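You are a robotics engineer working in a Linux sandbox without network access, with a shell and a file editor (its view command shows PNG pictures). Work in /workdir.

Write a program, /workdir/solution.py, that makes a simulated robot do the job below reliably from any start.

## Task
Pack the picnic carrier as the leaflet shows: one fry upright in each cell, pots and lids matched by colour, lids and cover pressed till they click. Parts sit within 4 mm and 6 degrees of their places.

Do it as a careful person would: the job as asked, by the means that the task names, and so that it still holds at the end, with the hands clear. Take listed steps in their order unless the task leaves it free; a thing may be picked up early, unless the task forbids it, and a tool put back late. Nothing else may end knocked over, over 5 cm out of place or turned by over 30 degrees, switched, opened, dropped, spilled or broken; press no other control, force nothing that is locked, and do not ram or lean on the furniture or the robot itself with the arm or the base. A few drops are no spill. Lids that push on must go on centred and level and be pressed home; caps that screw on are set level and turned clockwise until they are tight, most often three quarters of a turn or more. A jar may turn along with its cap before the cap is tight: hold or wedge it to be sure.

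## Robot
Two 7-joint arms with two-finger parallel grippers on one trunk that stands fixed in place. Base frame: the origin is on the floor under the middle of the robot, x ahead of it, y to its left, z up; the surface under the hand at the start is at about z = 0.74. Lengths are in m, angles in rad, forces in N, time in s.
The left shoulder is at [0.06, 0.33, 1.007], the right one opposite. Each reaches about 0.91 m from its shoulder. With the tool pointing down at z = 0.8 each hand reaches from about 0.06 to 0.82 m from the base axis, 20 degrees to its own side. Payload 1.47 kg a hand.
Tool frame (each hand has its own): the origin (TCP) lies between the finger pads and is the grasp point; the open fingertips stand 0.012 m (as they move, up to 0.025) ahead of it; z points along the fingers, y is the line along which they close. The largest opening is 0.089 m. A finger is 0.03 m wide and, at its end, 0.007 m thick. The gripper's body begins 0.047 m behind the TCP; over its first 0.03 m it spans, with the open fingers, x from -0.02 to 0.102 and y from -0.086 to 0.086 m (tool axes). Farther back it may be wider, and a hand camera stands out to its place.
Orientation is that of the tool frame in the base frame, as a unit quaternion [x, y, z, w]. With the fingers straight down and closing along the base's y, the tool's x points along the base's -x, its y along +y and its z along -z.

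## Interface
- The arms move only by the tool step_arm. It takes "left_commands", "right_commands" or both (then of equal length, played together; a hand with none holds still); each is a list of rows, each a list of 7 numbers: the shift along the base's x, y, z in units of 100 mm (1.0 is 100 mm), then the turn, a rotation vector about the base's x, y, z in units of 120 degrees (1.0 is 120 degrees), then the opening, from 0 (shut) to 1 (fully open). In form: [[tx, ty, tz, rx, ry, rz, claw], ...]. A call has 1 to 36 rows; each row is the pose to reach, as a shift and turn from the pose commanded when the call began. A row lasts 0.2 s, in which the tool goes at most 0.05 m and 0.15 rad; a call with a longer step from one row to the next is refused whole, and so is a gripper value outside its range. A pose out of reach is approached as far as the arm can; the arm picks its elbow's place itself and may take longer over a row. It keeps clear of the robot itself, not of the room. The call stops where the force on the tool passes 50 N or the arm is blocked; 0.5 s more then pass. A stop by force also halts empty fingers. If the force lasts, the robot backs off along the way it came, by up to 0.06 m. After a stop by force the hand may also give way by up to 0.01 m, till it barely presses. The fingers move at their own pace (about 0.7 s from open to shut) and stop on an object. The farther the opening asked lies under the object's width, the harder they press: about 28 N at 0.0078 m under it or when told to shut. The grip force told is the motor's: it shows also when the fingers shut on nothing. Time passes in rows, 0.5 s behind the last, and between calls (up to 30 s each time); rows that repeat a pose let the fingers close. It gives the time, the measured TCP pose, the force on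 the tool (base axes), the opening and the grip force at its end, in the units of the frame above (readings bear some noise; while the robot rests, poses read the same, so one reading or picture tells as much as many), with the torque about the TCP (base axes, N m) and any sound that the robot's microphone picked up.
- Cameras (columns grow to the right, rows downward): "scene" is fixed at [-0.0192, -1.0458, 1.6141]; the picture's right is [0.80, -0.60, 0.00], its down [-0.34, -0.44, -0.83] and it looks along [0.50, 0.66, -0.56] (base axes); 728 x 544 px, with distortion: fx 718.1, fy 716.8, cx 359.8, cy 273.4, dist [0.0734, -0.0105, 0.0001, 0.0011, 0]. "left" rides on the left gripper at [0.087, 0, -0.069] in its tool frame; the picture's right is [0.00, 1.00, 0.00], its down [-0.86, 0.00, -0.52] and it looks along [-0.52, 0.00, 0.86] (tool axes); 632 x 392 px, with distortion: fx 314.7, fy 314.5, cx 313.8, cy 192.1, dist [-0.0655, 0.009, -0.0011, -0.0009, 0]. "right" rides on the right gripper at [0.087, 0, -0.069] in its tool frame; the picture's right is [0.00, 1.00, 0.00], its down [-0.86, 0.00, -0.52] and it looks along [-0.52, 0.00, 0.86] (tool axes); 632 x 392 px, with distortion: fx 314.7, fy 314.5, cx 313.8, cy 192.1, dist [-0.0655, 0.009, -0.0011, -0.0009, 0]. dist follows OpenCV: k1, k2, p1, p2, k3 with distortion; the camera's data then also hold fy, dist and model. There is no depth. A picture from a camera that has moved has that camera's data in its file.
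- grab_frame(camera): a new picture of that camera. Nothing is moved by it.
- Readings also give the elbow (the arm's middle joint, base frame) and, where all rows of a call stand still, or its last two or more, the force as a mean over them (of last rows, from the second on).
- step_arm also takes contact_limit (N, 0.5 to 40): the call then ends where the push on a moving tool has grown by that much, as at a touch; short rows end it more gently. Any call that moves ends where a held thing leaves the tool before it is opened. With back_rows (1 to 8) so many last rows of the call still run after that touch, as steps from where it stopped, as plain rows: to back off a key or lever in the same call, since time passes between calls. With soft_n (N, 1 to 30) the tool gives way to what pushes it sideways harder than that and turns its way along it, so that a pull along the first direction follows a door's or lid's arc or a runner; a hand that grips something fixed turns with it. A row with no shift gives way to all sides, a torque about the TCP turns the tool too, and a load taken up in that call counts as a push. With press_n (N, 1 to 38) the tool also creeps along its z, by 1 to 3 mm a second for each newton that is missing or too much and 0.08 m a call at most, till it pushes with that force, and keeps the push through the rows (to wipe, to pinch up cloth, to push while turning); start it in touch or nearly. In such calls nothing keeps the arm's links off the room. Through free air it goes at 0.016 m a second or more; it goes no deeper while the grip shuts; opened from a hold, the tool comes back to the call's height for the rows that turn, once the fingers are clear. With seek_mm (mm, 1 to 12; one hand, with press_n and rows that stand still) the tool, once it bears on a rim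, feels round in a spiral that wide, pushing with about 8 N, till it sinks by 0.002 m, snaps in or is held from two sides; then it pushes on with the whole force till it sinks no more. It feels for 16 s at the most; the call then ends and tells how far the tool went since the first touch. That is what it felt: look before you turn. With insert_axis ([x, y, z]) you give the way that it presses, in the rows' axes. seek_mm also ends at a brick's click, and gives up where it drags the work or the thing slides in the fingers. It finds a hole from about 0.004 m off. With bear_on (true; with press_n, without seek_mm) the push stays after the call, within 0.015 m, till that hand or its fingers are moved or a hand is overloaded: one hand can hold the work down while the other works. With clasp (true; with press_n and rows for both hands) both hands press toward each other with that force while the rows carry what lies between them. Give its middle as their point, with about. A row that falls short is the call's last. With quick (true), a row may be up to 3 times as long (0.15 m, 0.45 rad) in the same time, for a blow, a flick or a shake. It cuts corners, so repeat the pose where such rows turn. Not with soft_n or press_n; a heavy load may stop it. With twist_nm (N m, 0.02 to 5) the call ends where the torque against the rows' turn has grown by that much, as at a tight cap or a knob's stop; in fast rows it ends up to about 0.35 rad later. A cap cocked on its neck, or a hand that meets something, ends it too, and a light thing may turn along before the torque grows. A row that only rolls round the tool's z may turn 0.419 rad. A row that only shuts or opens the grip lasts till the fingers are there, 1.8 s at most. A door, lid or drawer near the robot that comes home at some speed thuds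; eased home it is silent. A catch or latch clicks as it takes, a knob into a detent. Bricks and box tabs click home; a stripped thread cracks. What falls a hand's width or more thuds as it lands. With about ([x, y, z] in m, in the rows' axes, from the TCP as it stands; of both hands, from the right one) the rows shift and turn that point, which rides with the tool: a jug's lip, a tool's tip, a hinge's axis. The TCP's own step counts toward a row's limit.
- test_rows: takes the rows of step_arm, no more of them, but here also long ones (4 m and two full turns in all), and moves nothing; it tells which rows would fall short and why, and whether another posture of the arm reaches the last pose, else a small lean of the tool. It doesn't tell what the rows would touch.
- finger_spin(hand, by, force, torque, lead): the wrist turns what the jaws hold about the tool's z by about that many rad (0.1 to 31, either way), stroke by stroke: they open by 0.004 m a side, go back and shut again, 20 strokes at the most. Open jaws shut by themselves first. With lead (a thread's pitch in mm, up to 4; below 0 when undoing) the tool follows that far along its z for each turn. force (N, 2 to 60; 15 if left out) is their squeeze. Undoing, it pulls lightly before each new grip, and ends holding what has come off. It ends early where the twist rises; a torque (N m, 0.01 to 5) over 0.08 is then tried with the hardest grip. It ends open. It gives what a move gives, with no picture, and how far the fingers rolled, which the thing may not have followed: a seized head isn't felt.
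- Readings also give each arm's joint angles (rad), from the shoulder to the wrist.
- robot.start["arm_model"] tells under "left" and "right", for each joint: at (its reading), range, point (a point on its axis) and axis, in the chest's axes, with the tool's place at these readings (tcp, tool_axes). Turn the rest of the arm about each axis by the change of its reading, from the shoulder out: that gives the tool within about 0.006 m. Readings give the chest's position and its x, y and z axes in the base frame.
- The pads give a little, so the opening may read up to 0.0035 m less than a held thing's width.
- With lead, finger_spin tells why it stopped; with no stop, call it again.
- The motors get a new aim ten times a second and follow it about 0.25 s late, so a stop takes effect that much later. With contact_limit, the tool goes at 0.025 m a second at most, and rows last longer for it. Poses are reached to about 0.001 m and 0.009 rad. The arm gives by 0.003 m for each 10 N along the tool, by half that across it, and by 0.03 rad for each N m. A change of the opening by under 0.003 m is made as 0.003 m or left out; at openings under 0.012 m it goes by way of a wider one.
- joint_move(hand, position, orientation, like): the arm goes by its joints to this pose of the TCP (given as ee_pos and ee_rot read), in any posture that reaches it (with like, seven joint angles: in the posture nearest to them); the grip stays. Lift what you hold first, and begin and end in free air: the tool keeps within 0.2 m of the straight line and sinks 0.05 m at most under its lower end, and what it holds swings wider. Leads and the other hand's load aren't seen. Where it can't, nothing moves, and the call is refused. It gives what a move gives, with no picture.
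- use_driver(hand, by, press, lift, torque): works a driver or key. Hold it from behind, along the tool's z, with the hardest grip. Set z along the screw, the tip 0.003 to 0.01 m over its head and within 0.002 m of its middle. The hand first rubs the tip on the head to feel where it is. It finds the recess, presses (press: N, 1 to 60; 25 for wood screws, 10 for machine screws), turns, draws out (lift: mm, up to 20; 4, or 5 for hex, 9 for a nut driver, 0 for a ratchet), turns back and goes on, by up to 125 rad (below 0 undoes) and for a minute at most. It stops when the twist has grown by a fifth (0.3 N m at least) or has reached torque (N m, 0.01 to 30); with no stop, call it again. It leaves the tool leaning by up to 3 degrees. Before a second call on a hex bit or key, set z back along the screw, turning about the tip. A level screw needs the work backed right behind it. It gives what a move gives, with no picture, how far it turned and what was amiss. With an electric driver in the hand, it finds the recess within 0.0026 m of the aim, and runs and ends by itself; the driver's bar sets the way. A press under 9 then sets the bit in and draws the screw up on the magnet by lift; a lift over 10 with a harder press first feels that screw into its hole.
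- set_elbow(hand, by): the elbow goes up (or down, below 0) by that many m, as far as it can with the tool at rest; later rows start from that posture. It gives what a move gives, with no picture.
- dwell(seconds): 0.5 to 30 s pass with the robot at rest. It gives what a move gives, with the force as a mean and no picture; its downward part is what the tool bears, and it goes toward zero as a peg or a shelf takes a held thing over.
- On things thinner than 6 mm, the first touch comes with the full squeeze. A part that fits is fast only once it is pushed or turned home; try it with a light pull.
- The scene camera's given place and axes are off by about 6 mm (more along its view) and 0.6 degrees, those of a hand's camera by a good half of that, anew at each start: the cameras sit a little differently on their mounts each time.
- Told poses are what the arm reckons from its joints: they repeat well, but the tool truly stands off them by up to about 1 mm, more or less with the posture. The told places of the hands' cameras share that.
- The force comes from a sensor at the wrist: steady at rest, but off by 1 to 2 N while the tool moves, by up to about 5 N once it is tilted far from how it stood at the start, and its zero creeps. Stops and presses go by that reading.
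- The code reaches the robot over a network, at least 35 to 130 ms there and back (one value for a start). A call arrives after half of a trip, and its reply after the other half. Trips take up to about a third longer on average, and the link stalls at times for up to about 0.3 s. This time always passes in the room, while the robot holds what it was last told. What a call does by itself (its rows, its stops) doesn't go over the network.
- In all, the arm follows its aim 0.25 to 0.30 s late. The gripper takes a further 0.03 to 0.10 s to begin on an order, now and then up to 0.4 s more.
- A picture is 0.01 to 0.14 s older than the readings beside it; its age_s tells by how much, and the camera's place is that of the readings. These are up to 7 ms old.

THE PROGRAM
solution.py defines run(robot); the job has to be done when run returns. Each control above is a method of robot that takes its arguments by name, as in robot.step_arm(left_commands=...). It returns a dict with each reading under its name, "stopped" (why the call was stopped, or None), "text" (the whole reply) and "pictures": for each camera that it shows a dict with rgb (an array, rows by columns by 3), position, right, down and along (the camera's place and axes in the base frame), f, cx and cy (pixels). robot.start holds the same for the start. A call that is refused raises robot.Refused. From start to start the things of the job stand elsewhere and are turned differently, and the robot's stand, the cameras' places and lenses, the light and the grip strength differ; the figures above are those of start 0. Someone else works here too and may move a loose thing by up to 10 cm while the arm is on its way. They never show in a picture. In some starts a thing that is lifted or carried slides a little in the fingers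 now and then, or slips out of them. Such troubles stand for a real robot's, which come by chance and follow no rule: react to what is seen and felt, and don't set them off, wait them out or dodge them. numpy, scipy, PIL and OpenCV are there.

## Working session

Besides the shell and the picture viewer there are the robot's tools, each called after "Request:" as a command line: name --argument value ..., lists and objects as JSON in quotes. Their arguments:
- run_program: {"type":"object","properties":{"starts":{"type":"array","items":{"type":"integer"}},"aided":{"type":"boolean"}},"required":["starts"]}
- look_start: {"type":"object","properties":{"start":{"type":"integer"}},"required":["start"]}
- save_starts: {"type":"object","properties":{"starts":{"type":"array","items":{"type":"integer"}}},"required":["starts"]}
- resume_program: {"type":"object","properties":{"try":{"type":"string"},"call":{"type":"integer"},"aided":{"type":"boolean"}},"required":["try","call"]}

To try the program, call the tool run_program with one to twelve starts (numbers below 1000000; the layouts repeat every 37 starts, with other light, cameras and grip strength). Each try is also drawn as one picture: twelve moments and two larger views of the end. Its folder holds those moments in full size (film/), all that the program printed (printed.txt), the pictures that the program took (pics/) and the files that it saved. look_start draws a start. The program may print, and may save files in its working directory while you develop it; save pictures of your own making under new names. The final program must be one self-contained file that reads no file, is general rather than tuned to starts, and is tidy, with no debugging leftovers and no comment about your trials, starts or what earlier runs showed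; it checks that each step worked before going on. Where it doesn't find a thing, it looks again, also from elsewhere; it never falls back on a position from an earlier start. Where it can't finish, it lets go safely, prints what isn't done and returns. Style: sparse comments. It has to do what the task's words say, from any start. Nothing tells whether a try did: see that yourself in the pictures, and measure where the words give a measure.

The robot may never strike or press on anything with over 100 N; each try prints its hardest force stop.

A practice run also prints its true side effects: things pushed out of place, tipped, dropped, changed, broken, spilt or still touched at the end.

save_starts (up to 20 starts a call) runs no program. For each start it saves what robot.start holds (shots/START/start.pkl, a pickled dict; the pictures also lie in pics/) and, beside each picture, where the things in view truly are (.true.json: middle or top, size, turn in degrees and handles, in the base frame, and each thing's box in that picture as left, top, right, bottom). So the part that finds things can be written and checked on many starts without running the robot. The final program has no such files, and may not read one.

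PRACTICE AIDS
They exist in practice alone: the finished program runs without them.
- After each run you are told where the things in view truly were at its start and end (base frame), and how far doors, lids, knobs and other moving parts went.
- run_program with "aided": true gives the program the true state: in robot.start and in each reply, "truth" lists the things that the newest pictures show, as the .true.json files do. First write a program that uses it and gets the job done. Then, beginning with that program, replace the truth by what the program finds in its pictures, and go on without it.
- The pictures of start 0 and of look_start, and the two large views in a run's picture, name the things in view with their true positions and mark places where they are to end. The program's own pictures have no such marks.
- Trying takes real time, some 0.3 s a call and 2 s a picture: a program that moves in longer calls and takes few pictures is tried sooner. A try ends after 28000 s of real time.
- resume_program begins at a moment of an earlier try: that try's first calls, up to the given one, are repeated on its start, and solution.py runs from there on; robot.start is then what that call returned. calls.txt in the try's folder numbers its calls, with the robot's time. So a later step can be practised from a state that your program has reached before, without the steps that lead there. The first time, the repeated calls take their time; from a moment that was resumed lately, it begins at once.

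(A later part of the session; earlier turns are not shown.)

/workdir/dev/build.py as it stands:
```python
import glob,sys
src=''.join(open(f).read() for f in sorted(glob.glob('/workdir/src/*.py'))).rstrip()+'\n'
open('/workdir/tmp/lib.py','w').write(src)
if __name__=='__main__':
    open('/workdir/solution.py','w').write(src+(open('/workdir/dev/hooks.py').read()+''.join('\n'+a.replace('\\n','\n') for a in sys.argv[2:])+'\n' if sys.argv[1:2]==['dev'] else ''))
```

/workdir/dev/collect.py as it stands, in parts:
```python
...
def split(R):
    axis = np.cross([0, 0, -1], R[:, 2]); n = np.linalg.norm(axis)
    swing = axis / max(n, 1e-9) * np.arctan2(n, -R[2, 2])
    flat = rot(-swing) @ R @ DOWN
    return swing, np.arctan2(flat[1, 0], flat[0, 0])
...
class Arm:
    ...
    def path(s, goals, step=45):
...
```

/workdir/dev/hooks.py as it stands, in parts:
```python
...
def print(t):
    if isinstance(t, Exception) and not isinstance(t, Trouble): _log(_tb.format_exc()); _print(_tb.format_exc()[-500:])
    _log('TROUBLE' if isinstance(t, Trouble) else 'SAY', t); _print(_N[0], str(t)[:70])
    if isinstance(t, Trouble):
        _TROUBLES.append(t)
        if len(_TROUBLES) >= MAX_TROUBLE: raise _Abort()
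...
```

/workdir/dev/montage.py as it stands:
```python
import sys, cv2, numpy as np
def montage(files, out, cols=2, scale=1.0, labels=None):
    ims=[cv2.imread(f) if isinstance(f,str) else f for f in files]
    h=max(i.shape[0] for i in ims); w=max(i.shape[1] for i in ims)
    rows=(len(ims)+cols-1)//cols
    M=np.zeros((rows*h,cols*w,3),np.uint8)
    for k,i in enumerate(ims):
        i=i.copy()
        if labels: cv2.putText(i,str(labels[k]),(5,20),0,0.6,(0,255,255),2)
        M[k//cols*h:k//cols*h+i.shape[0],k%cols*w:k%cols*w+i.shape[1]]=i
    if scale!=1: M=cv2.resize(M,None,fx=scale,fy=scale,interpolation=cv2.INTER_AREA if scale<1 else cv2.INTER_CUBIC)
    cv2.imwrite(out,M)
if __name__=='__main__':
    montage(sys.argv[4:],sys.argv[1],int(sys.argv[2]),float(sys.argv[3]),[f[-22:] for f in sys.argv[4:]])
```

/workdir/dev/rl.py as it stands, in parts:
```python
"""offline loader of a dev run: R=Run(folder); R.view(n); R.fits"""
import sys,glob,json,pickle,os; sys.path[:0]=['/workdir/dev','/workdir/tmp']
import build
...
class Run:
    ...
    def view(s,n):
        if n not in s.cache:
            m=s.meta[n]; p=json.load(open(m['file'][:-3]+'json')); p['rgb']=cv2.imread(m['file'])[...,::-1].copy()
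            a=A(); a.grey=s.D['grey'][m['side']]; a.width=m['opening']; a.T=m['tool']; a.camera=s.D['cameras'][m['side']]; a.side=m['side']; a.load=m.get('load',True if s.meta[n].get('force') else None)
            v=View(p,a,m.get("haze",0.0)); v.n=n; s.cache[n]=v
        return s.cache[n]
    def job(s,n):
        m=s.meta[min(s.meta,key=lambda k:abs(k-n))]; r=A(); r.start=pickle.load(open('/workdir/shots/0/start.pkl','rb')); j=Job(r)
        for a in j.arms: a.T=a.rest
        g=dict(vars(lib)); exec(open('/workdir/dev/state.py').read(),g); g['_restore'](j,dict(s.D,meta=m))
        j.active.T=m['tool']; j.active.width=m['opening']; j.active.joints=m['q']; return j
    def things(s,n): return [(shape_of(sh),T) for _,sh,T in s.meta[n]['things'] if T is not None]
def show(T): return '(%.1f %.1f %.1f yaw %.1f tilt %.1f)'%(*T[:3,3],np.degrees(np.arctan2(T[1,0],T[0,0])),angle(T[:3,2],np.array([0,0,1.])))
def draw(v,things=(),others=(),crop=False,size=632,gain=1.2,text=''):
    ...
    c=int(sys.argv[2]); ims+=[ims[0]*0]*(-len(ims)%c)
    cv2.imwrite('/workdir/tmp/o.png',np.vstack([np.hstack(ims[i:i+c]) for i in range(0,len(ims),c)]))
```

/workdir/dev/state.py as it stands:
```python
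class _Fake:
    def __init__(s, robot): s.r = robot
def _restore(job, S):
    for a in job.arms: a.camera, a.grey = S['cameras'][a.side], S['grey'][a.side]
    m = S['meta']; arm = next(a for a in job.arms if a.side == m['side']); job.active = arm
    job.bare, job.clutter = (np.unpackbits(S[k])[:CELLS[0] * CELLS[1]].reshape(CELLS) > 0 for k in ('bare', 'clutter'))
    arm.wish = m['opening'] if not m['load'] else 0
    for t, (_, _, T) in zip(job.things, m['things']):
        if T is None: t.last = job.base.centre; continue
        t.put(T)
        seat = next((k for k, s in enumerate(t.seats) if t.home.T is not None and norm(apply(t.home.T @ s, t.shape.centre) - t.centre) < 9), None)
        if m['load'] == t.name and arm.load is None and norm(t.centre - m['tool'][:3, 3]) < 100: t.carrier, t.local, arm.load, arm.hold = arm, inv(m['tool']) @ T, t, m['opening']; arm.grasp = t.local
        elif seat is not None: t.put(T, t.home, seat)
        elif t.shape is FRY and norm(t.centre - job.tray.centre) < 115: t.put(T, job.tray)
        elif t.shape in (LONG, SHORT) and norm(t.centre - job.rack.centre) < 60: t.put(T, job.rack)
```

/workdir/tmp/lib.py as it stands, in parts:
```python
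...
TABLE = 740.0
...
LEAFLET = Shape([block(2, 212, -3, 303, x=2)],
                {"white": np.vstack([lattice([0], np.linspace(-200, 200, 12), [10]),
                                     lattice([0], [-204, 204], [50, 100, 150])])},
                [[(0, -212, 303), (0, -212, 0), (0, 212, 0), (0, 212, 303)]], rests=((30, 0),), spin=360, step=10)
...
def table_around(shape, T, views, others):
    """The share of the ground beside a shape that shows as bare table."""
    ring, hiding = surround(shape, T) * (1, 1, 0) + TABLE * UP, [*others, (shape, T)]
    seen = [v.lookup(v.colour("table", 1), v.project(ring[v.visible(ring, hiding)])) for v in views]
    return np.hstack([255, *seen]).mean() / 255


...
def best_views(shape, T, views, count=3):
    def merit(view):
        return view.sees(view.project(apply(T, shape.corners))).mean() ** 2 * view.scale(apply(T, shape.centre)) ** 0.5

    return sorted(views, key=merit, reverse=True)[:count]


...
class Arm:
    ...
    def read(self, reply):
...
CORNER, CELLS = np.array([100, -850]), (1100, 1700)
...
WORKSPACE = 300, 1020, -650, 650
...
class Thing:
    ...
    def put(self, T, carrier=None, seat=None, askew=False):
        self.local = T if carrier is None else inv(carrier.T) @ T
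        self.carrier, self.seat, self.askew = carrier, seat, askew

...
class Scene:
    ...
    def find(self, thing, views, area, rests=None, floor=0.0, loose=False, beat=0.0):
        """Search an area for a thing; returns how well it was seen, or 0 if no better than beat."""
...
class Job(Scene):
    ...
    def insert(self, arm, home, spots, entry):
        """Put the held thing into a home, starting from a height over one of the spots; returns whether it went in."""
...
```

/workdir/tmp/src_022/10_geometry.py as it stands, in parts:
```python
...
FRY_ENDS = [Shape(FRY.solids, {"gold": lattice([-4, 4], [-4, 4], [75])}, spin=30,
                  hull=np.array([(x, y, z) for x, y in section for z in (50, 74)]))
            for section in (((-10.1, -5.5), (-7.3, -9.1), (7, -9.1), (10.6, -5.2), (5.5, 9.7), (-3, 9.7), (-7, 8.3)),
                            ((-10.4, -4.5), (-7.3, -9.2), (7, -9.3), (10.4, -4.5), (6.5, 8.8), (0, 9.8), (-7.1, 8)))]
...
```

```bash
cd /workdir && cat > tmp/d2.py <<'E'
import sys; sys.path.insert(0,'/workdir/dev')
from rl import *
R=Run('035_start212'); ns=sorted(R.meta); V=[R.view(n) for n in ns[:8]]; j=R.job(ns[18]); old=j.leaflet.T
for t in j.things[::-1]:
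    if t is not j.base: t.put(None)
j.bare=j.clutter=np.zeros(CELLS,bool)
for k in range(5):
    q=j.find(j.leaflet,V,WORKSPACE); print(round(q,2),show(j.leaflet.T))
print(show(old))
vs=best_views(LEAFLET,old,V,2)
cv2.imwrite('/workdir/tmp/o.png',np.vstack([np.hstack([draw(v,[(LEAFLET,T)],size=500) for v in vs]) for T in (old,j.leaflet.T)]))
E
python tmp/d2.py
```

```text
0.71 (864.0 169.6 744.6 yaw -0.9 tilt 30.0)
0.71 (864.0 169.6 744.6 yaw -0.9 tilt 30.0)
0.71 (864.0 169.6 744.6 yaw -0.9 tilt 30.0)
0.71 (864.0 169.6 744.6 yaw -0.9 tilt 30.0)
0.7 (864.0 126.0 744.6 yaw -1.0 tilt 30.0)
(864.7 128.6 743.7 yaw -1.2 tilt 30.0)
```

View /workdir/tmp/o.png

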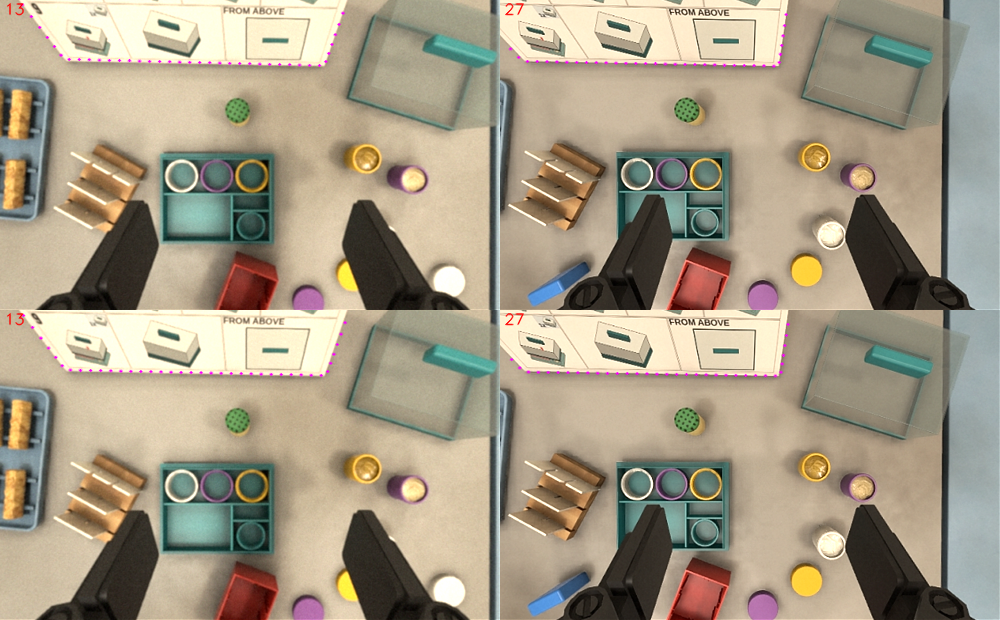

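```bash
cd /workdir
python dev/build.py dev 'MAX_TROUBLE=14' && python -c "import ast;ast.parse(open('solution.py').read())" && python -m pyflakes tmp/lib.py; awk 'length>120' tmp/lib.py
```

```text
python3.13: No module named pyflakes
```

Request:
run_program --starts '[245,243,254,252,253,256,257,240,225,234,250,226]'

```text
start 245: the program ran to its end; ended at 1158 s after 617 calls; force stops 0; side effects: none; picture: runs/036_start245/film.png
truly, at the start (base frame, m): carrier base middle [0.709, -0.048, 0.754], turned -90.0 degrees; mayonnaise pot middle [0.786, -0.191, 0.761], turned -88.0 degrees; horseradish pot middle [0.739, -0.362, 0.761], turned -166.0 degrees; mustard pot middle [0.611, -0.23, 0.761], turned 2.0 degrees; ice pack middle [0.571, 0.257, 0.771], turned 66.0 degrees; parmesan shaker middle [0.535, -0.051, 0.773], turned 10.0 degrees; fry holder middle [0.554, 0.094, 0.765], turned -65.0 degrees; long divider middle [0.747, 0.134, 0.771], turned -97.0 degrees; short divider middle [0.707, 0.139, 0.771], turned -97.0 degrees; short divider middle [0.667, 0.144, 0.771], turned -97.0 degrees; zucchini fry middle [0.675, 0.334, 0.762], turned -81.0 degrees; zucchini fry middle [0.679, 0.293, 0.762], turned -88.0 degrees; zucchini fry middle [0.684, 0.243, 0.762], turned -82.0 degrees; zucchini fry middle [0.782, 0.348, 0.762], turned -86.0 degrees; zucchini fry middle [0.787, 0.298, 0.762], turned -80.0 degrees; zucchini fry middle [0.791, 0.255, 0.762], turned -84.0 degrees
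truly, at the end (base frame, m): carrier base middle [0.665, -0.022, 0.754], turned -90.0 degrees; mayonnaise pot middle [0.702, 0.033, 0.767], turned -118.0 degrees; mustard pot middle [0.703, -0.077, 0.767], turned 17.0 degrees; ice pack middle [0.662, -0.074, 0.777], turned 92.0 degrees; parmesan shaker middle [0.626, -0.075, 0.779], turned -4.0 degrees; fry holder middle [0.638, 0.007, 0.771], turned -90.0 degrees; long divider middle [0.638, 0.007, 0.775], turned -90.0 degrees; short divider middle [0.638, 0.024, 0.775], turned 0.0 degrees; short divider middle [0.639, -0.01, 0.775], turned -180.0 degrees; zucchini fry middle [0.654, 0.011, 0.788], turned -89.0 degrees; zucchini fry middle [0.654, 0.041, 0.788], turned 0.0 degrees; zucchini fry middle [0.623, -0.024, 0.788], turned 180.0 degrees; zucchini fry middle [0.621, 0.043, 0.788], turned 0.0 degrees; zucchini fry middle [0.622, 0.008, 0.788], turned 0.0 degrees; zucchini fry middle [0.655, -0.023, 0.788], turned -1.0 degrees; white pot lid middle [0.702, 0.033, 0.786], turned 119.0 degrees
223 the ice pack left the fingers
617 the carrier is packed

start 243: the program ran to its end; ended at 1216 s after 620 calls; force stops 0; side effects: none; picture: runs/036_start243/film.png
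truly, at the start (base frame, m): carrier base middle [0.654, -0.039, 0.754], turned 93.0 degrees; mayonnaise pot middle [0.567, -0.188, 0.761], turned 28.0 degrees; horseradish pot middle [0.539, -0.276, 0.761], turned -30.0 degrees; mustard pot middle [0.525, 0.031, 0.761], turned -14.0 degrees; ice pack middle [0.497, 0.289, 0.771], turned 167.0 degrees; parmesan shaker middle [0.634, 0.091, 0.773], turned -90.0 degrees; fry holder middle [0.476, 0.199, 0.765], turned -7.0 degrees; long divider middle [0.663, 0.22, 0.771], turned -73.0 degrees; short divider middle [0.625, 0.208, 0.771], turned -73.0 degrees; short divider middle [0.586, 0.196, 0.771], turned -73.0 degrees; zucchini fry middle [0.632, 0.468, 0.762], turned -83.0 degrees; zucchini fry middle [0.635, 0.427, 0.762], turned -90.0 degrees; zucchini fry middle [0.638, 0.377, 0.762], turned -84.0 degrees; zucchini fry middle [0.74, 0.479, 0.762], turned -88.0 degrees; zucchini fry middle [0.743, 0.429, 0.762], turned -82.0 degrees; zucchini fry middle [0.746, 0.386, 0.762], turned -86.0 degrees
truly, at the end (base frame, m): carrier base middle [0.605, 0.02, 0.754], turned 94.0 degrees; mustard pot middle [0.564, 0.072, 0.767], turned -25.0 degrees; ice pack middle [0.604, 0.073, 0.777], turned 94.0 degrees; parmesan shaker middle [0.642, 0.076, 0.779], turned -117.0 degrees; fry holder middle [0.635, -0.009, 0.771], turned 95.0 degrees; long divider middle [0.635, -0.009, 0.775], turned -86.0 degrees; short divider middle [0.634, 0.007, 0.775], turned 4.0 degrees; zucchini fry middle [0.652, -0.006, 0.788], turned 5.0 degrees; zucchini fry middle [0.649, 0.026, 0.788], turned 4.0 degrees; zucchini fry middle [0.615, 0.022, 0.788], turned 4.0 degrees; zucchini fry middle [0.654, -0.039, 0.788], turned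 91.0 degrees; yellow pot lid middle [0.564, 0.072, 0.786], turned -167.0 degrees; carrier cover middle [0.605, 0.02, 0.81], turned 94.0 degrees; mixer knob middle [0.49, 0.627, 0.766], turned -90.0 degrees; thumb nut middle [0.472, 0.679, 0.758], turned -90.0 degrees
474 the fry left the fingers
514 the fry is not where it was
620 the carrier is packed

start 254: the program ran to its end; ended at 1185 s after 613 calls; force stops 0; side effects: none; picture: runs/036_start254/film.png
truly, at the start (base frame, m): carrier base middle [0.651, -0.026, 0.754], turned 3.0 degrees; mayonnaise pot middle [0.643, -0.25, 0.761], turned 4.0 degrees; horseradish pot middle [0.657, -0.326, 0.761], turned -79.0 degrees; mustard pot middle [0.706, -0.158, 0.761], turned 2.0 degrees; ice pack middle [0.559, 0.263, 0.771], turned -112.0 degrees; parmesan shaker middle [0.591, -0.413, 0.773], turned 171.0 degrees; fry holder middle [0.546, 0.126, 0.765], turned 107.0 degrees; long divider middle [0.75, 0.115, 0.771], turned -86.0 degrees; short divider middle [0.71, 0.113, 0.771], turned -86.0 degrees; short divider middle [0.67, 0.11, 0.771], turned -86.0 degrees; zucchini fry middle [0.724, 0.371, 0.762], turned -111.0 degrees; zucchini fry middle [0.707, 0.333, 0.762], turned -118.0 degrees; zucchini fry middle [0.686, 0.288, 0.762], turned -112.0 degrees; zucchini fry middle [0.823, 0.329, 0.762], turned -116.0 degrees; zucchini fry middle [0.803, 0.284, 0.762], turned -110.0 degrees; zucchini fry middle [0.785, 0.244, 0.762], turned -114.0 degrees
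truly, at the end (base frame, m): carrier base middle [0.658, -0.022, 0.754], turned 3.0 degrees; mayonnaise pot middle [0.601, 0.013, 0.767], turned -12.0 degrees; horseradish pot middle [0.656, 0.015, 0.767], turned -107.0 degrees; mustard pot middle [0.711, 0.018, 0.767], turned 19.0 degrees; ice pack middle [0.711, -0.023, 0.777], turned -177.0 degrees; parmesan shaker middle [0.714, -0.059, 0.779], turned -157.0 degrees; fry holder middle [0.63, -0.051, 0.771], turned -177.0 degrees; long divider middle [0.63, -0.051, 0.775], turned 3.0 degrees; short divider middle [0.613, -0.051, 0.775], turned -87.0 degrees; short divider middle [0.647, -0.05, 0.775], turned -87.0 degrees; zucchini fry middle [0.597, -0.069, 0.788], turned 92.0 degrees; zucchini fry middle [0.628, -0.033, 0.788], turned 3.0 degrees; zucchini fry middle [0.63, -0.066, 0.788], turned 92.0 degrees; zucchini fry middle [0.66, -0.032, 0.788], turned 2.0 degrees; zucchini fry middle [0.663, -0.065, 0.788], turned 93.0 degrees; zucchini fry middle [0.593, -0.035, 0.788], turned 3.0 degrees
80 the white pot left the fingers
423 the fry left the fingers
613 the carrier is packed

start 252: the program ran to its end; ended at 1157 s after 579 calls; force stops 0; side effects: none; picture: runs/036_start252/film.png
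truly, at the start (base frame, m): carrier base middle [0.622, -0.027, 0.754], turned 151.0 degrees; mayonnaise pot middle [0.565, -0.264, 0.761], turned -112.0 degrees; horseradish pot middle [0.51, -0.387, 0.761], turned 156.0 degrees; mustard pot middle [0.532, -0.19, 0.761], turned -65.0 degrees; ice pack middle [0.491, 0.272, 0.771], turned 54.0 degrees; parmesan shaker middle [0.44, -0.044, 0.773], turned 48.0 degrees; fry holder middle [0.509, 0.158, 0.765], turned 3.0 degrees; long divider middle [0.711, 0.17, 0.771], turned -95.0 degrees; short divider middle [0.672, 0.174, 0.771], turned -95.0 degrees; short divider middle [0.632, 0.178, 0.771], turned -95.0 degrees; zucchini fry middle [0.662, 0.418, 0.762], turned -99.0 degrees; zucchini fry middle [0.653, 0.377, 0.762], turned -106.0 degrees; zucchini fry middle [0.643, 0.329, 0.762], turned -100.0 degrees; zucchini fry middle [0.768, 0.398, 0.762], turned -104.0 degrees; zucchini fry middle [0.758, 0.349, 0.762], turned -98.0 degrees; zucchini fry middle [0.748, 0.307, 0.762], turned -102.0 degrees
truly, at the end (base frame, m): carrier base middle [0.627, -0.024, 0.754], turned 152.0 degrees; mayonnaise pot middle [0.657, -0.083, 0.767], turned -95.0 degrees; horseradish pot middle [0.609, -0.056, 0.767], turned 158.0 degrees; mustard pot middle [0.561, -0.03, 0.767], turned -48.0 degrees; ice pack middle [0.582, 0.006, 0.777], turned -28.0 degrees; parmesan shaker middle [0.601, 0.038, 0.779], turned 49.0 degrees; fry holder middle [0.667, -0.013, 0.771], turned 151.0 degrees; long divider middle [0.667, -0.013, 0.775], turned -29.0 degrees; short divider middle [0.652, -0.004, 0.775], turned -119.0 degrees; short divider middle [0.681, -0.021, 0.775], turned -119.0 degrees; zucchini fry middle [0.658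, -0.029, 0.788], turned -28.0 degrees; zucchini fry middle [0.63, -0.011, 0.788], turned 151.0 degrees; zucchini fry middle [0.646, 0.018, 0.788], turned 151.0 degrees; zucchini fry middle [0.704, -0.015, 0.788], turned 152.0 degrees; zucchini fry middle [0.689, -0.044, 0.788], turned 151.0 degrees; zucchini fry middle [0.675, 0.003, 0.788], turned 151.0 degrees
540 the grip on the cover missed
579 the carrier is packed

start 253: the program ran to its end; ended at 1056 s after 569 calls; force stops 0; side effects: none; picture: runs/036_start253/film.png
truly, at the start (base frame, m): carrier base middle [0.562, -0.121, 0.754], turned 38.0 degrees; mayonnaise pot middle [0.616, -0.325, 0.761], turned 0.0 degrees; horseradish pot middle [0.531, -0.367, 0.761], turned -115.0 degrees; mustard pot middle [0.539, -0.297, 0.761], turned -82.0 degrees; ice pack middle [0.408, 0.214, 0.771], turned -77.0 degrees; parmesan shaker middle [0.406, -0.203, 0.773], turned -104.0 degrees; fry holder middle [0.449, 0.076, 0.765], turned 90.0 degrees; long divider middle [0.645, 0.08, 0.771], turned -93.0 degrees; short divider middle [0.605, 0.082, 0.771], turned -93.0 degrees; short divider middle [0.565, 0.084, 0.771], turned -93.0 degrees; zucchini fry middle [0.637, 0.316, 0.762], turned -87.0 degrees; zucchini fry middle [0.637, 0.274, 0.762], turned -94.0 degrees; zucchini fry middle [0.637, 0.224, 0.762], turned -88.0 degrees; zucchini fry middle [0.745, 0.319, 0.762], turned -92.0 degrees; zucchini fry middle [0.745, 0.269, 0.762], turned -86.0 degrees; zucchini fry middle [0.745, 0.226, 0.762], turned -90.0 degrees
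truly, at the end (base frame, m): carrier base middle [0.567, -0.118, 0.754], turned 38.0 degrees; mayonnaise pot middle [0.501, -0.123, 0.767], turned 23.0 degrees; mustard pot middle [0.588, -0.056, 0.767], turned -58.0 degrees; ice pack middle [0.612, -0.089, 0.777], turned -142.0 degrees; parmesan shaker middle [0.635, -0.117, 0.779], turned -96.0 degrees; fry holder middle [0.561, -0.158, 0.771], turned 38.0 degrees; long divider middle [0.562, -0.158, 0.775], turned -143.0 degrees; short divider middle [0.575, -0.149, 0.775], turned -52.0 degrees; short divider middle [0.549, -0.168, 0.775], turned -52.0 degrees; zucchini fry middle [0.58, -0.124, 0.788], turned 127.0 degrees; zucchini fry middle [0.552, -0.145, 0.788], turned 127.0 degrees; zucchini fry middle [0.526, -0.164, 0.788], turned 128.0 degrees; zucchini fry middle [0.572, -0.171, 0.788], turned 129.0 degrees; zucchini fry middle [0.6, -0.15, 0.788], turned 128.0 degrees; zucchini fry middle [0.545, -0.191, 0.788], turned 127.0 degrees; white pot lid middle [0.501, -0.123, 0.786], turned 96.0 degrees
569 the carrier is packed

start 256: the program ran to its end; ended at 1108 s after 595 calls; force stops 0; side effects: none; picture: runs/036_start256/film.png
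truly, at the start (base frame, m): carrier base middle [0.605, 0.088, 0.754], turned -16.0 degrees; mayonnaise pot middle [0.604, -0.194, 0.761], turned -93.0 degrees; horseradish pot middle [0.494, -0.248, 0.761], turned -115.0 degrees; mustard pot middle [0.519, -0.054, 0.761], turned -22.0 degrees; ice pack middle [0.452, 0.181, 0.771], turned 112.0 degrees; parmesan shaker middle [0.635, -0.11, 0.773], turned 34.0 degrees; fry holder middle [0.507, 0.322, 0.765], turned -156.0 degrees; long divider middle [0.701, 0.28, 0.771], turned -75.0 degrees; short divider middle [0.662, 0.27, 0.771], turned -75.0 degrees; short divider middle [0.624, 0.259, 0.771], turned -75.0 degrees; zucchini fry middle [0.511, 0.527, 0.762], turned -87.0 degrees; zucchini fry middle [0.511, 0.485, 0.762], turned -94.0 degrees; zucchini fry middle [0.511, 0.435, 0.762], turned -88.0 degrees; zucchini fry middle [0.619, 0.531, 0.762], turned -92.0 degrees; zucchini fry middle [0.619, 0.481, 0.762], turned -86.0 degrees; zucchini fry middle [0.619, 0.437, 0.762], turned -90.0 degrees
truly, at the end (base frame, m): carrier base middle [0.61, 0.086, 0.754], turned -16.0 degrees; mustard pot middle [0.672, 0.107, 0.767], turned -8.0 degrees; ice pack middle [0.661, 0.068, 0.777], turned 164.0 degrees; parmesan shaker middle [0.65, 0.032, 0.779], turned 48.0 degrees; fry holder middle [0.574, 0.067, 0.771], turned 164.0 degrees; long divider middle [0.574, 0.066, 0.775], turned -16.0 degrees; short divider middle [0.558, 0.071, 0.775], turned -106.0 degrees; short divider middle [0.59, 0.062, 0.775], turned -106.0 degrees; zucchini fry middle [0.575, 0.082, 0.788], turned -109.0 degrees; zucchini fry middle [0.567, 0.051, 0.788], turned -17.0 degrees; zucchini fry middle [0.537, 0.061, 0.788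], turned -105.0 degrees; zucchini fry middle [0.601, 0.042, 0.788], turned 165.0 degrees; zucchini fry middle [0.609, 0.073, 0.788], turned -16.0 degrees; zucchini fry middle [0.544, 0.091, 0.788], turned -15.0 degrees; white pot lid middle [0.567, 0.137, 0.786], turned 57.0 degrees; purple pot lid middle [0.62, 0.122, 0.786], turned 137.0 degrees
246 the holder left the fingers
595 the carrier is packed

start 257: the program ran to its end; ended at 1015 s after 557 calls; force stops 0; side effects: none; picture: runs/036_start257/film.png
truly, at the start (base frame, m): carrier base middle [0.634, 0.023, 0.754], turned 36.0 degrees; mayonnaise pot middle [0.56, -0.265, 0.761], turned 98.0 degrees; horseradish pot middle [0.614, -0.347, 0.761], turned -111.0 degrees; mustard pot middle [0.547, -0.137, 0.761], turned -91.0 degrees; ice pack middle [0.468, 0.461, 0.771], turned -75.0 degrees; parmesan shaker middle [0.472, -0.068, 0.773], turned 18.0 degrees; fry holder middle [0.48, 0.247, 0.765], turned -30.0 degrees; long divider middle [0.689, 0.261, 0.771], turned -96.0 degrees; short divider middle [0.649, 0.265, 0.771], turned -96.0 degrees; short divider middle [0.61, 0.268, 0.771], turned -96.0 degrees; zucchini fry middle [0.582, 0.455, 0.762], turned -84.0 degrees; zucchini fry middle [0.584, 0.413, 0.762], turned -91.0 degrees; zucchini fry middle [0.587, 0.363, 0.762], turned -85.0 degrees; zucchini fry middle [0.69, 0.464, 0.762], turned -89.0 degrees; zucchini fry middle [0.693, 0.414, 0.762], turned -83.0 degrees; zucchini fry middle [0.695, 0.371, 0.762], turned -87.0 degrees
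truly, at the end (base frame, m): carrier base middle [0.64, 0.025, 0.754], turned 36.0 degrees; mustard pot middle [0.664, 0.087, 0.767], turned -85.0 degrees; ice pack middle [0.687, 0.054, 0.777], turned -144.0 degrees; parmesan shaker middle [0.708, 0.024, 0.779], turned 40.0 degrees; fry holder middle [0.634, -0.015, 0.771], turned 36.0 degrees; long divider middle [0.634, -0.015, 0.775], turned -144.0 degrees; short divider middle [0.62, -0.024, 0.775], turned 126.0 degrees; short divider middle [0.647, -0.005, 0.775], turned -54.0 degrees; zucchini fry middle [0.643, -0.028, 0.788], turned -144.0 degrees; zucchini fry middle [0.624, 0.0, 0.788], turned -142.0 degrees; zucchini fry middle [0.597, -0.019, 0.788], turned -53.0 degrees; zucchini fry middle [0.616, -0.048, 0.788], turned 125.0 degrees; zucchini fry middle [0.672, -0.009, 0.788], turned 126.0 degrees; zucchini fry middle [0.651, 0.018, 0.788], turned 126.0 degrees; white pot lid middle [0.575, 0.024, 0.787], turned -164.0 degrees; purple pot lid middle [0.619, 0.056, 0.786], turned -79.0 degrees
557 the carrier is packed

start 240: the program ran to its end; ended at 1070 s after 569 calls; force stops 0; side effects: none; picture: runs/036_start240/film.png
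truly, at the start (base frame, m): carrier base middle [0.733, -0.097, 0.754], turned 161.0 degrees; mayonnaise pot middle [0.728, -0.336, 0.761], turned 10.0 degrees; horseradish pot middle [0.579, -0.514, 0.761], turned -106.0 degrees; mustard pot middle [0.665, -0.248, 0.761], turned -74.0 degrees; ice pack middle [0.528, 0.075, 0.771], turned 123.0 degrees; parmesan shaker middle [0.546, -0.149, 0.773], turned -78.0 degrees; fry holder middle [0.534, -0.048, 0.765], turned -101.0 degrees; long divider middle [0.775, 0.12, 0.771], turned -71.0 degrees; short divider middle [0.737, 0.106, 0.771], turned -71.0 degrees; short divider middle [0.699, 0.093, 0.771], turned -71.0 degrees; zucchini fry middle [0.618, 0.324, 0.762], turned -88.0 degrees; zucchini fry middle [0.618, 0.282, 0.762], turned -95.0 degrees; zucchini fry middle [0.617, 0.232, 0.762], turned -89.0 degrees; zucchini fry middle [0.726, 0.326, 0.762], turned -93.0 degrees; zucchini fry middle [0.725, 0.276, 0.762], turned -87.0 degrees; zucchini fry middle [0.725, 0.232, 0.762], turned -91.0 degrees
truly, at the end (base frame, m): carrier base middle [0.596, -0.033, 0.754], turned 161.0 degrees; mayonnaise pot middle [0.636, -0.085, 0.767], turned -23.0 degrees; horseradish pot middle [0.584, -0.068, 0.767], turned -65.0 degrees; mustard pot middle [0.532, -0.05, 0.767], turned -48.0 degrees; ice pack middle [0.547, -0.012, 0.777], turned 161.0 degrees; parmesan shaker middle [0.558, 0.024, 0.779], turned -86.0 degrees; fry holder middle [0.634, -0.016, 0.771], turned -19.0 degrees; long divider middle [0.635, -0.016, 0.775], turned -19.0 degrees; short divider middle [0.619, -0.011, 0.775], turned -109.0 degrees; short divider middle [0.65, -0.021, 0.775], turned -109.0 degrees; zucchini fry middle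 [0.671, -0.01, 0.788], turned -20.0 degrees; zucchini fry middle [0.636, -0.001, 0.788], turned -19.0 degrees; zucchini fry middle [0.627, -0.029, 0.788], turned 161.0 degrees; zucchini fry middle [0.658, -0.042, 0.788], turned -19.0 degrees; zucchini fry middle [0.596, -0.019, 0.788], turned 161.0 degrees; zucchini fry middle [0.605, 0.011, 0.788], turned -21.0 degrees
208 the grip on the shaker missed
569 the carrier is packed

start 225: the program ran to its end; ended at 1046 s after 570 calls; force stops 0; side effects: none; picture: runs/036_start225/film.png
truly, at the start (base frame, m): carrier base middle [0.616, -0.156, 0.754], turned 92.0 degrees; mayonnaise pot middle [0.654, -0.322, 0.761], turned -116.0 degrees; horseradish pot middle [0.567, -0.413, 0.761], turned -156.0 degrees; mustard pot middle [0.537, -0.33, 0.761], turned 54.0 degrees; ice pack middle [0.435, 0.256, 0.771], turned -94.0 degrees; parmesan shaker middle [0.567, -0.512, 0.773], turned 30.0 degrees; fry holder middle [0.463, 0.064, 0.765], turned -135.0 degrees; long divider middle [0.642, 0.079, 0.771], turned -87.0 degrees; short divider middle [0.602, 0.077, 0.771], turned -87.0 degrees; short divider middle [0.562, 0.075, 0.771], turned -87.0 degrees; zucchini fry middle [0.596, 0.281, 0.762], turned -68.0 degrees; zucchini fry middle [0.609, 0.242, 0.762], turned -75.0 degrees; zucchini fry middle [0.626, 0.194, 0.762], turned -69.0 degrees; zucchini fry middle [0.697, 0.319, 0.762], turned -73.0 degrees; zucchini fry middle [0.713, 0.272, 0.762], turned -67.0 degrees; zucchini fry middle [0.727, 0.231, 0.762], turned -71.0 degrees
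truly, at the end (base frame, m): carrier base middle [0.507, -0.104, 0.754], turned 92.0 degrees; mayonnaise pot middle [0.472, -0.161, 0.767], turned -114.0 degrees; ice pack middle [0.51, -0.051, 0.777], turned -88.0 degrees; parmesan shaker middle [0.546, -0.05, 0.779], turned 76.0 degrees; fry holder middle [0.535, -0.133, 0.771], turned -88.0 degrees; long divider middle [0.535, -0.132, 0.775], turned -88.0 degrees; short divider middle [0.536, -0.149, 0.775], turned -178.0 degrees; short divider middle [0.535, -0.116, 0.775], turned -178.0 degrees; zucchini fry middle [0.552, -0.134, 0.788], turned -88.0 degrees; zucchini fry middle [0.553, -0.165, 0.788], turned -178.0 degrees; zucchini fry middle [0.517, -0.101, 0.788], turned 2.0 degrees; zucchini fry middle [0.551, -0.1, 0.788], turned 2.0 degrees; zucchini fry middle [0.519, -0.135, 0.788], turned 3.0 degrees; zucchini fry middle [0.519, -0.165, 0.788], turned -178.0 degrees; white pot lid middle [0.472, -0.161, 0.786], turned -36.0 degrees; purple pot lid middle [0.47, -0.106, 0.787], turned -48.0 degrees
178 the grip on the yellow lid missed
570 the carrier is packed

start 234: the program ran to its end; ended at 1066 s after 588 calls; force stops 0; side effects: none; picture: runs/036_start234/film.png
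truly, at the start (base frame, m): carrier base middle [0.688, -0.094, 0.754], turned 167.0 degrees; mayonnaise pot middle [0.594, -0.365, 0.761], turned 52.0 degrees; horseradish pot middle [0.606, -0.447, 0.761], turned -79.0 degrees; mustard pot middle [0.638, -0.231, 0.761], turned -41.0 degrees; ice pack middle [0.581, 0.161, 0.771], turned 61.0 degrees; parmesan shaker middle [0.781, -0.231, 0.773], turned -122.0 degrees; fry holder middle [0.506, 0.003, 0.765], turned 130.0 degrees; long divider middle [0.748, 0.06, 0.771], turned -104.0 degrees; short divider middle [0.709, 0.07, 0.771], turned -104.0 degrees; short divider middle [0.67, 0.08, 0.771], turned -104.0 degrees; zucchini fry middle [0.704, 0.276, 0.762], turned -79.0 degrees; zucchini fry middle [0.71, 0.235, 0.762], turned -86.0 degrees; zucchini fry middle [0.717, 0.185, 0.762], turned -80.0 degrees; zucchini fry middle [0.81, 0.294, 0.762], turned -84.0 degrees; zucchini fry middle [0.817, 0.245, 0.762], turned -78.0 degrees; zucchini fry middle [0.823, 0.202, 0.762], turned -82.0 degrees
truly, at the end (base frame, m): carrier base middle [0.585, -0.046, 0.754], turned 166.0 degrees; mayonnaise pot middle [0.63, -0.095, 0.767], turned 68.0 degrees; horseradish pot middle [0.577, -0.082, 0.767], turned -108.0 degrees; mustard pot middle [0.523, -0.068, 0.767], turned -40.0 degrees; ice pack middle [0.535, -0.03, 0.777], turned 166.0 degrees; parmesan shaker middle [0.544, 0.007, 0.779], turned -106.0 degrees; fry holder middle [0.62, -0.027, 0.771], turned 166.0 degrees; long divider middle [0.62, -0.027, 0.775], turned -14.0 degrees; short divider middle [0.636, -0.031, 0.775], turned -104.0 degrees; short divider middle [0.605, -0.023, 0.775], turned -104.0 degrees; zucchini fry middle [0.624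, -0.011, 0.788], turned -13.0 degrees; zucchini fry middle [0.617, -0.042, 0.788], turned -103.0 degrees; zucchini fry middle [0.594, -0.002, 0.788], turned 76.0 degrees; zucchini fry middle [0.657, -0.02, 0.788], turned -14.0 degrees; zucchini fry middle [0.583, -0.035, 0.788], turned -13.0 degrees; zucchini fry middle [0.649, -0.051, 0.788], turned -16.0 degrees
588 the carrier is packed

start 250: the program ran to its end; ended at 1104 s after 591 calls; force stops 0; side effects: none; picture: runs/036_start250/film.png
truly, at the start (base frame, m): carrier base middle [0.669, -0.141, 0.754], turned 4.0 degrees; mayonnaise pot middle [0.608, -0.327, 0.761], turned -84.0 degrees; horseradish pot middle [0.646, -0.494, 0.761], turned -161.0 degrees; mustard pot middle [0.686, -0.302, 0.761], turned -148.0 degrees; ice pack middle [0.525, 0.242, 0.771], turned -99.0 degrees; parmesan shaker middle [0.619, -0.393, 0.773], turned 17.0 degrees; fry holder middle [0.567, 0.074, 0.765], turned -105.0 degrees; long divider middle [0.753, 0.038, 0.771], turned -82.0 degrees; short divider middle [0.714, 0.032, 0.771], turned -82.0 degrees; short divider middle [0.674, 0.026, 0.771], turned -82.0 degrees; zucchini fry middle [0.644, 0.29, 0.762], turned -68.0 degrees; zucchini fry middle [0.657, 0.251, 0.762], turned -75.0 degrees; zucchini fry middle [0.673, 0.204, 0.762], turned -69.0 degrees; zucchini fry middle [0.745, 0.328, 0.762], turned -73.0 degrees; zucchini fry middle [0.761, 0.281, 0.762], turned -67.0 degrees; zucchini fry middle [0.775, 0.24, 0.762], turned -71.0 degrees
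truly, at the end (base frame, m): carrier base middle [0.544, -0.139, 0.754], turned 4.0 degrees; mustard pot middle [0.596, -0.099, 0.767], turned -129.0 degrees; ice pack middle [0.598, -0.139, 0.777], turned 4.0 degrees; parmesan shaker middle [0.601, -0.176, 0.779], turned 37.0 degrees; fry holder middle [0.515, -0.168, 0.771], turned -176.0 degrees; long divider middle [0.515, -0.169, 0.775], turned 4.0 degrees; short divider middle [0.531, -0.167, 0.775], turned -86.0 degrees; short divider middle [0.499, -0.17, 0.775], turned -86.0 degrees; zucchini fry middle [0.517, -0.185, 0.788], turned -87.0 degrees; zucchini fry middle [0.514, -0.151, 0.788], turned 4.0 degrees; zucchini fry middle [0.55, -0.182, 0.788], turned -85.0 degrees; zucchini fry middle [0.481, -0.154, 0.788], turned 4.0 degrees; zucchini fry middle [0.483, -0.188, 0.788], turned 95.0 degrees; zucchini fry middle [0.547, -0.151, 0.788], turned 4.0 degrees; white pot lid middle [0.487, -0.106, 0.786], turned -158.0 degrees; purple pot lid middle [0.542, -0.102, 0.786], turned -66.0 degrees
591 the carrier is packed

start 226: the program ran to its end; ended at 1034 s after 558 calls; force stops 0; side effects: none; picture: runs/036_start226/film.png
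truly, at the start (base frame, m): carrier base middle [0.681, -0.044, 0.754], turned 79.0 degrees; mayonnaise pot middle [0.583, -0.273, 0.761], turned -97.0 degrees; horseradish pot middle [0.601, -0.442, 0.761], turned -28.0 degrees; mustard pot middle [0.612, -0.195, 0.761], turned 16.0 degrees; ice pack middle [0.573, 0.212, 0.771], turned 71.0 degrees; parmesan shaker middle [0.647, -0.306, 0.773], turned -77.0 degrees; fry holder middle [0.513, -0.09, 0.765], turned 105.0 degrees; long divider middle [0.746, 0.122, 0.771], turned -95.0 degrees; short divider middle [0.706, 0.126, 0.771], turned -95.0 degrees; short divider middle [0.666, 0.129, 0.771], turned -95.0 degrees; zucchini fry middle [0.757, 0.33, 0.762], turned -91.0 degrees; zucchini fry middle [0.754, 0.289, 0.762], turned -98.0 degrees; zucchini fry middle [0.751, 0.239, 0.762], turned -92.0 degrees; zucchini fry middle [0.865, 0.326, 0.762], turned -96.0 degrees; zucchini fry middle [0.862, 0.276, 0.762], turned -90.0 degrees; zucchini fry middle [0.858, 0.233, 0.762], turned -94.0 degrees
truly, at the end (base frame, m): carrier base middle [0.573, -0.039, 0.754], turned 80.0 degrees; mayonnaise pot middle [0.527, -0.086, 0.767], turned -59.0 degrees; horseradish pot middle [0.537, -0.032, 0.767], turned 7.0 degrees; mustard pot middle [0.546, 0.021, 0.767], turned 21.0 degrees; ice pack middle [0.586, 0.012, 0.777], turned 79.0 degrees; parmesan shaker middle [0.623, 0.007, 0.779], turned 32.0 degrees; fry holder middle [0.594, -0.074, 0.771], turned 80.0 degrees; long divider middle [0.594, -0.074, 0.775], turned -100.0 degrees; short divider middle [0.597, -0.058, 0.775], turned -10.0 degrees; short divider middle [0.591, -0.091, 0.775], turned 170.0 degrees; zucchini fry middle [0.569, -0.104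, 0.788], turned 80.0 degrees; zucchini fry middle [0.616, -0.044, 0.788], turned -11.0 degrees; zucchini fry middle [0.61, -0.078, 0.788], turned -10.0 degrees; zucchini fry middle [0.583, -0.039, 0.788], turned -10.0 degrees; zucchini fry middle [0.577, -0.073, 0.788], turned -9.0 degrees; zucchini fry middle [0.605, -0.111, 0.788], turned -10.0 degrees
79 the grip on the white pot missed
558 the carrier is packed
```

```bash
cd /workdir && cat > dev/ck.py <<'E'
"""stdin lines: start  base x y yaw | holder x y yaw | fry x y yaw ... -> offsets from holder cells and from the base's ideal cells"""
import sys,numpy as np
def R(a): a=np.radians(a); return np.array([[np.cos(a),-np.sin(a)],[np.sin(a),np.cos(a)]])
C=np.array([(x,y) for x in (-33,0,33) for y in (-16.5,16.5)])
for l in sys.stdin:
    v=[float(x) for x in l.replace('|',' ').split()]
    if not v: continue
    b,h,*F=np.array(v[1:]).reshape(-1,3); out=[]; w=0
    for f in F:
        p=R(-h[2])@(f[:2]-h[:2]); d=min((p-c for c in C),key=np.linalg.norm)
        p=R(-b[2])@(f[:2]-b[:2])-(-30,-27.5); e=min((p-c for c in C),key=np.linalg.norm)
        out.append('%.1f/%.1f/%+d'%(np.linalg.norm(d),np.linalg.norm(e),(f[2]-h[2]+45)%90-45))
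    print(int(v[0]),' '.join(out))
E
python dev/ck.py <<'E'
245 665 -22 -90 638 7 -90 654 11 -89 654 41 0 623 -24 180 621 43 0 622 8 0 655 -23 -1
243 605 20 94 635 -9 95 652 -6 5 649 26 4 615 22 4 654 -39 91
254 658 -22 3 630 -51 -177 597 -69 92 628 -33 3 630 -66 92 660 -32 2 663 -65 93 593 -35 3
252 627 -24 152 667 -13 151 658 -29 -28 630 -11 151 646 18 151 704 -15 152 689 -44 151 675 3 151
253 567 -118 38 561 -158 38 580 -124 127 552 -145 127 526 -164 128 572 -171 129 600 -150 128 545 -191 127
256 610 86 -16 574 67 164 575 82 -109 567 51 -17 537 61 -105 601 42 165 609 73 -16 544 91 -15
257 640 25 36 634 -15 36 643 -28 -144 624 0 -142 597 -19 -53 616 -48 125 672 -9 126 651 18 126
240 596 -33 161 634 -16 -19 671 -10 -20 636 -1 -19 627 -29 161 658 -42 -19 596 -19 161 605 11 -21
225 507 -104 92 535 -133 -88 552 -134 -88 553 -165 -178 517 -101 2 551 -100 2 519 -135 3 519 -165 -178
234 585 -46 166 620 -27 166 624 -11 -13 617 -42 -103 594 -2 76 657 -20 -14 583 -35 -13 649 -51 -16
250 544 -139 4 515 -168 -176 517 -185 -87 514 -151 4 550 -182 -85 481 -154 4 483 -188 95 547 -151 4
226 573 -39 80 594 -74 80 569 -104 80 616 -44 -11 610 -78 -10 583 -39 -10 577 -73 -9 605 -111 -10
E
grep -h "inspect fry" runs/036_start245/log.txt | cut -c1-100; echo;  grep -h "inspect fry" runs/036_start240/log.txt | cut -c1-100; grep -c STRAIGHT runs/036*/log.txt | head -0
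```

```text
245 4.0/3.0/+1 1.1/0.0/+0 2.5/2.2/+0 3.0/2.0/+0 1.1/1.0/+0 3.0/2.2/-1
243 1.7/1.3/+0 0.8/0.3/-1 0.8/1.9/-1 1.5/1.1/-4
254 0.9/0.5/-1 1.9/1.7/+0 1.7/1.5/-1 2.2/1.8/-1 1.1/0.8/+0 3.4/3.0/+0
252 1.9/0.9/+1 0.5/1.9/+0 0.6/2.0/+0 0.5/0.8/+1 1.3/1.2/+0 1.6/2.4/+0
253 3.2/3.9/-1 1.2/1.9/-1 1.8/2.4/+0 0.8/1.6/+1 2.9/3.6/+0 0.4/0.7/-1
256 3.7/3.6/-3 2.5/2.3/-1 1.1/0.3/+1 0.2/0.9/+1 1.5/1.8/+0 3.0/3.0/+1
257 0.8/1.4/+0 1.7/2.4/+2 2.1/2.4/+1 1.0/1.2/-1 1.6/3.7/+0 0.3/2.1/+0
240 1.2/2.2/-1 3.4/2.7/+0 3.1/3.5/+0 1.9/1.6/+0 2.3/2.7/+0 3.2/2.9/-2
225 1.7/1.6/+0 0.5/0.5/+0 0.5/1.0/+0 0.9/0.5/+0 1.5/1.4/+1 1.7/2.0/+0
234 0.0/0.9/+1 1.4/0.6/+1 2.3/1.4/+0 1.4/1.5/+0 1.0/1.8/+1 1.0/0.5/-2
250 1.0/0.1/-1 0.6/1.4/+0 0.9/0.7/+1 0.2/1.0/+0 1.3/1.4/+1 1.8/1.5/+0
226 3.0/4.0/+0 0.4/0.9/-1 1.2/2.1/+0 0.6/1.7/+0 2.0/3.0/+1 1.7/2.3/+0
[409 1042s]   inspect fry 1.00 local (1.5 -15.8 4.0 yaw -90.7 tilt 0.0)  8.5s
[432 1100s]   inspect fry 1.00 local (32.0 -16.5 4.0 yaw 178.8 tilt 0.0)  10.8s
[456 1168s]   inspect fry 1.00 local (-33.1 15.4 4.0 yaw -1.4 tilt 0.0)  11.3s
[480 1227s]   inspect fry 1.00 local (32.9 16.7 4.0 yaw 178.3 tilt 0.0)  10.5s
[501 1282s]   inspect fry 1.00 local (-2.8 17.1 4.0 yaw 179.8 tilt 0.0)  11.3s
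[523 1343s]   inspect fry 1.00 local (-1.1 15.6 4.0 yaw -179.7 tilt 0.0)  6.1s
[546 1402s]   inspect fry 1.00 local (-35.9 -16.8 4.0 yaw -178.7 tilt 0.0)  11.6s
[568 1461s]   inspect fry 1.00 local (-33.1 -16.9 4.0 yaw 179.8 tilt 0.0)  8.0s
[571 1466s]   inspect fry 1.00 local (-1.1 15.7 4.0 yaw 179.8 tilt 0.0)  4.9s
[574 1472s]   inspect fry 1.00 local (32.8 16.8 4.0 yaw 178.3 tilt 0.0)  6.1s
[577 1477s]   inspect fry 1.00 local (31.5 -16.5 4.0 yaw 179.2 tilt 0.0)  4.9s
[580 1483s]   inspect fry 1.00 local (-33.1 -16.9 4.0 yaw 179.7 tilt 0.0)  5.6s
[583 1488s]   inspect fry 1.00 local (1.3 -15.9 4.0 yaw -91.2 tilt 0.0)  5.3s
[586 1494s]   inspect fry 1.00 local (-33.2 15.4 4.0 yaw -1.2 tilt 0.0)  5.5s

[395 925s]   inspect fry 1.00 local (-0.8 -14.2 4.0 yaw 88.2 tilt 0.0)  10.6s
[423 990s]   inspect fry 1.00 local (-0.1 14.1 4.0 yaw -90.3 tilt 0.0)  10.7s
[447 1043s]   inspect fry 1.00 local (35.4 17.4 4.0 yaw -91.7 tilt 0.0)  9.9s
[471 1102s]   inspect fry 1.00 local (-34.3 15.7 4.0 yaw -91.8 tilt 0.0)  9.6s
[496 1161s]   inspect fry 1.00 local (-33.1 -15.4 4.0 yaw 91.8 tilt 0.0)  7.6s
[519 1217s]   inspect fry 1.00 local (33.5 -17.1 4.0 yaw -91.3 tilt 0.0)  10.5s
[522 1222s]   inspect fry 1.00 local (35.3 17.4 4.0 yaw -91.2 tilt 0.0)  5.1s
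[525 1227s]   inspect fry 1.00 local (33.5 -17.1 4.0 yaw -91.8 tilt 0.0)  4.5s
[528 1233s]   inspect fry 1.00 local (-0.1 14.1 4.0 yaw -90.7 tilt 0.0)  6.2s
[531 1238s]   inspect fry 1.00 local (-34.5 15.6 4.0 yaw -91.2 tilt 0.0)  5.0s
[534 1243s]   inspect fry 1.00 local (-33.1 -15.5 4.0 yaw 91.7 tilt 0.0)  5.4s
[537 1249s]   inspect fry 1.00 local (-0.7 -14.4 4.0 yaw 89.2 tilt 0.0)  5.5s
```

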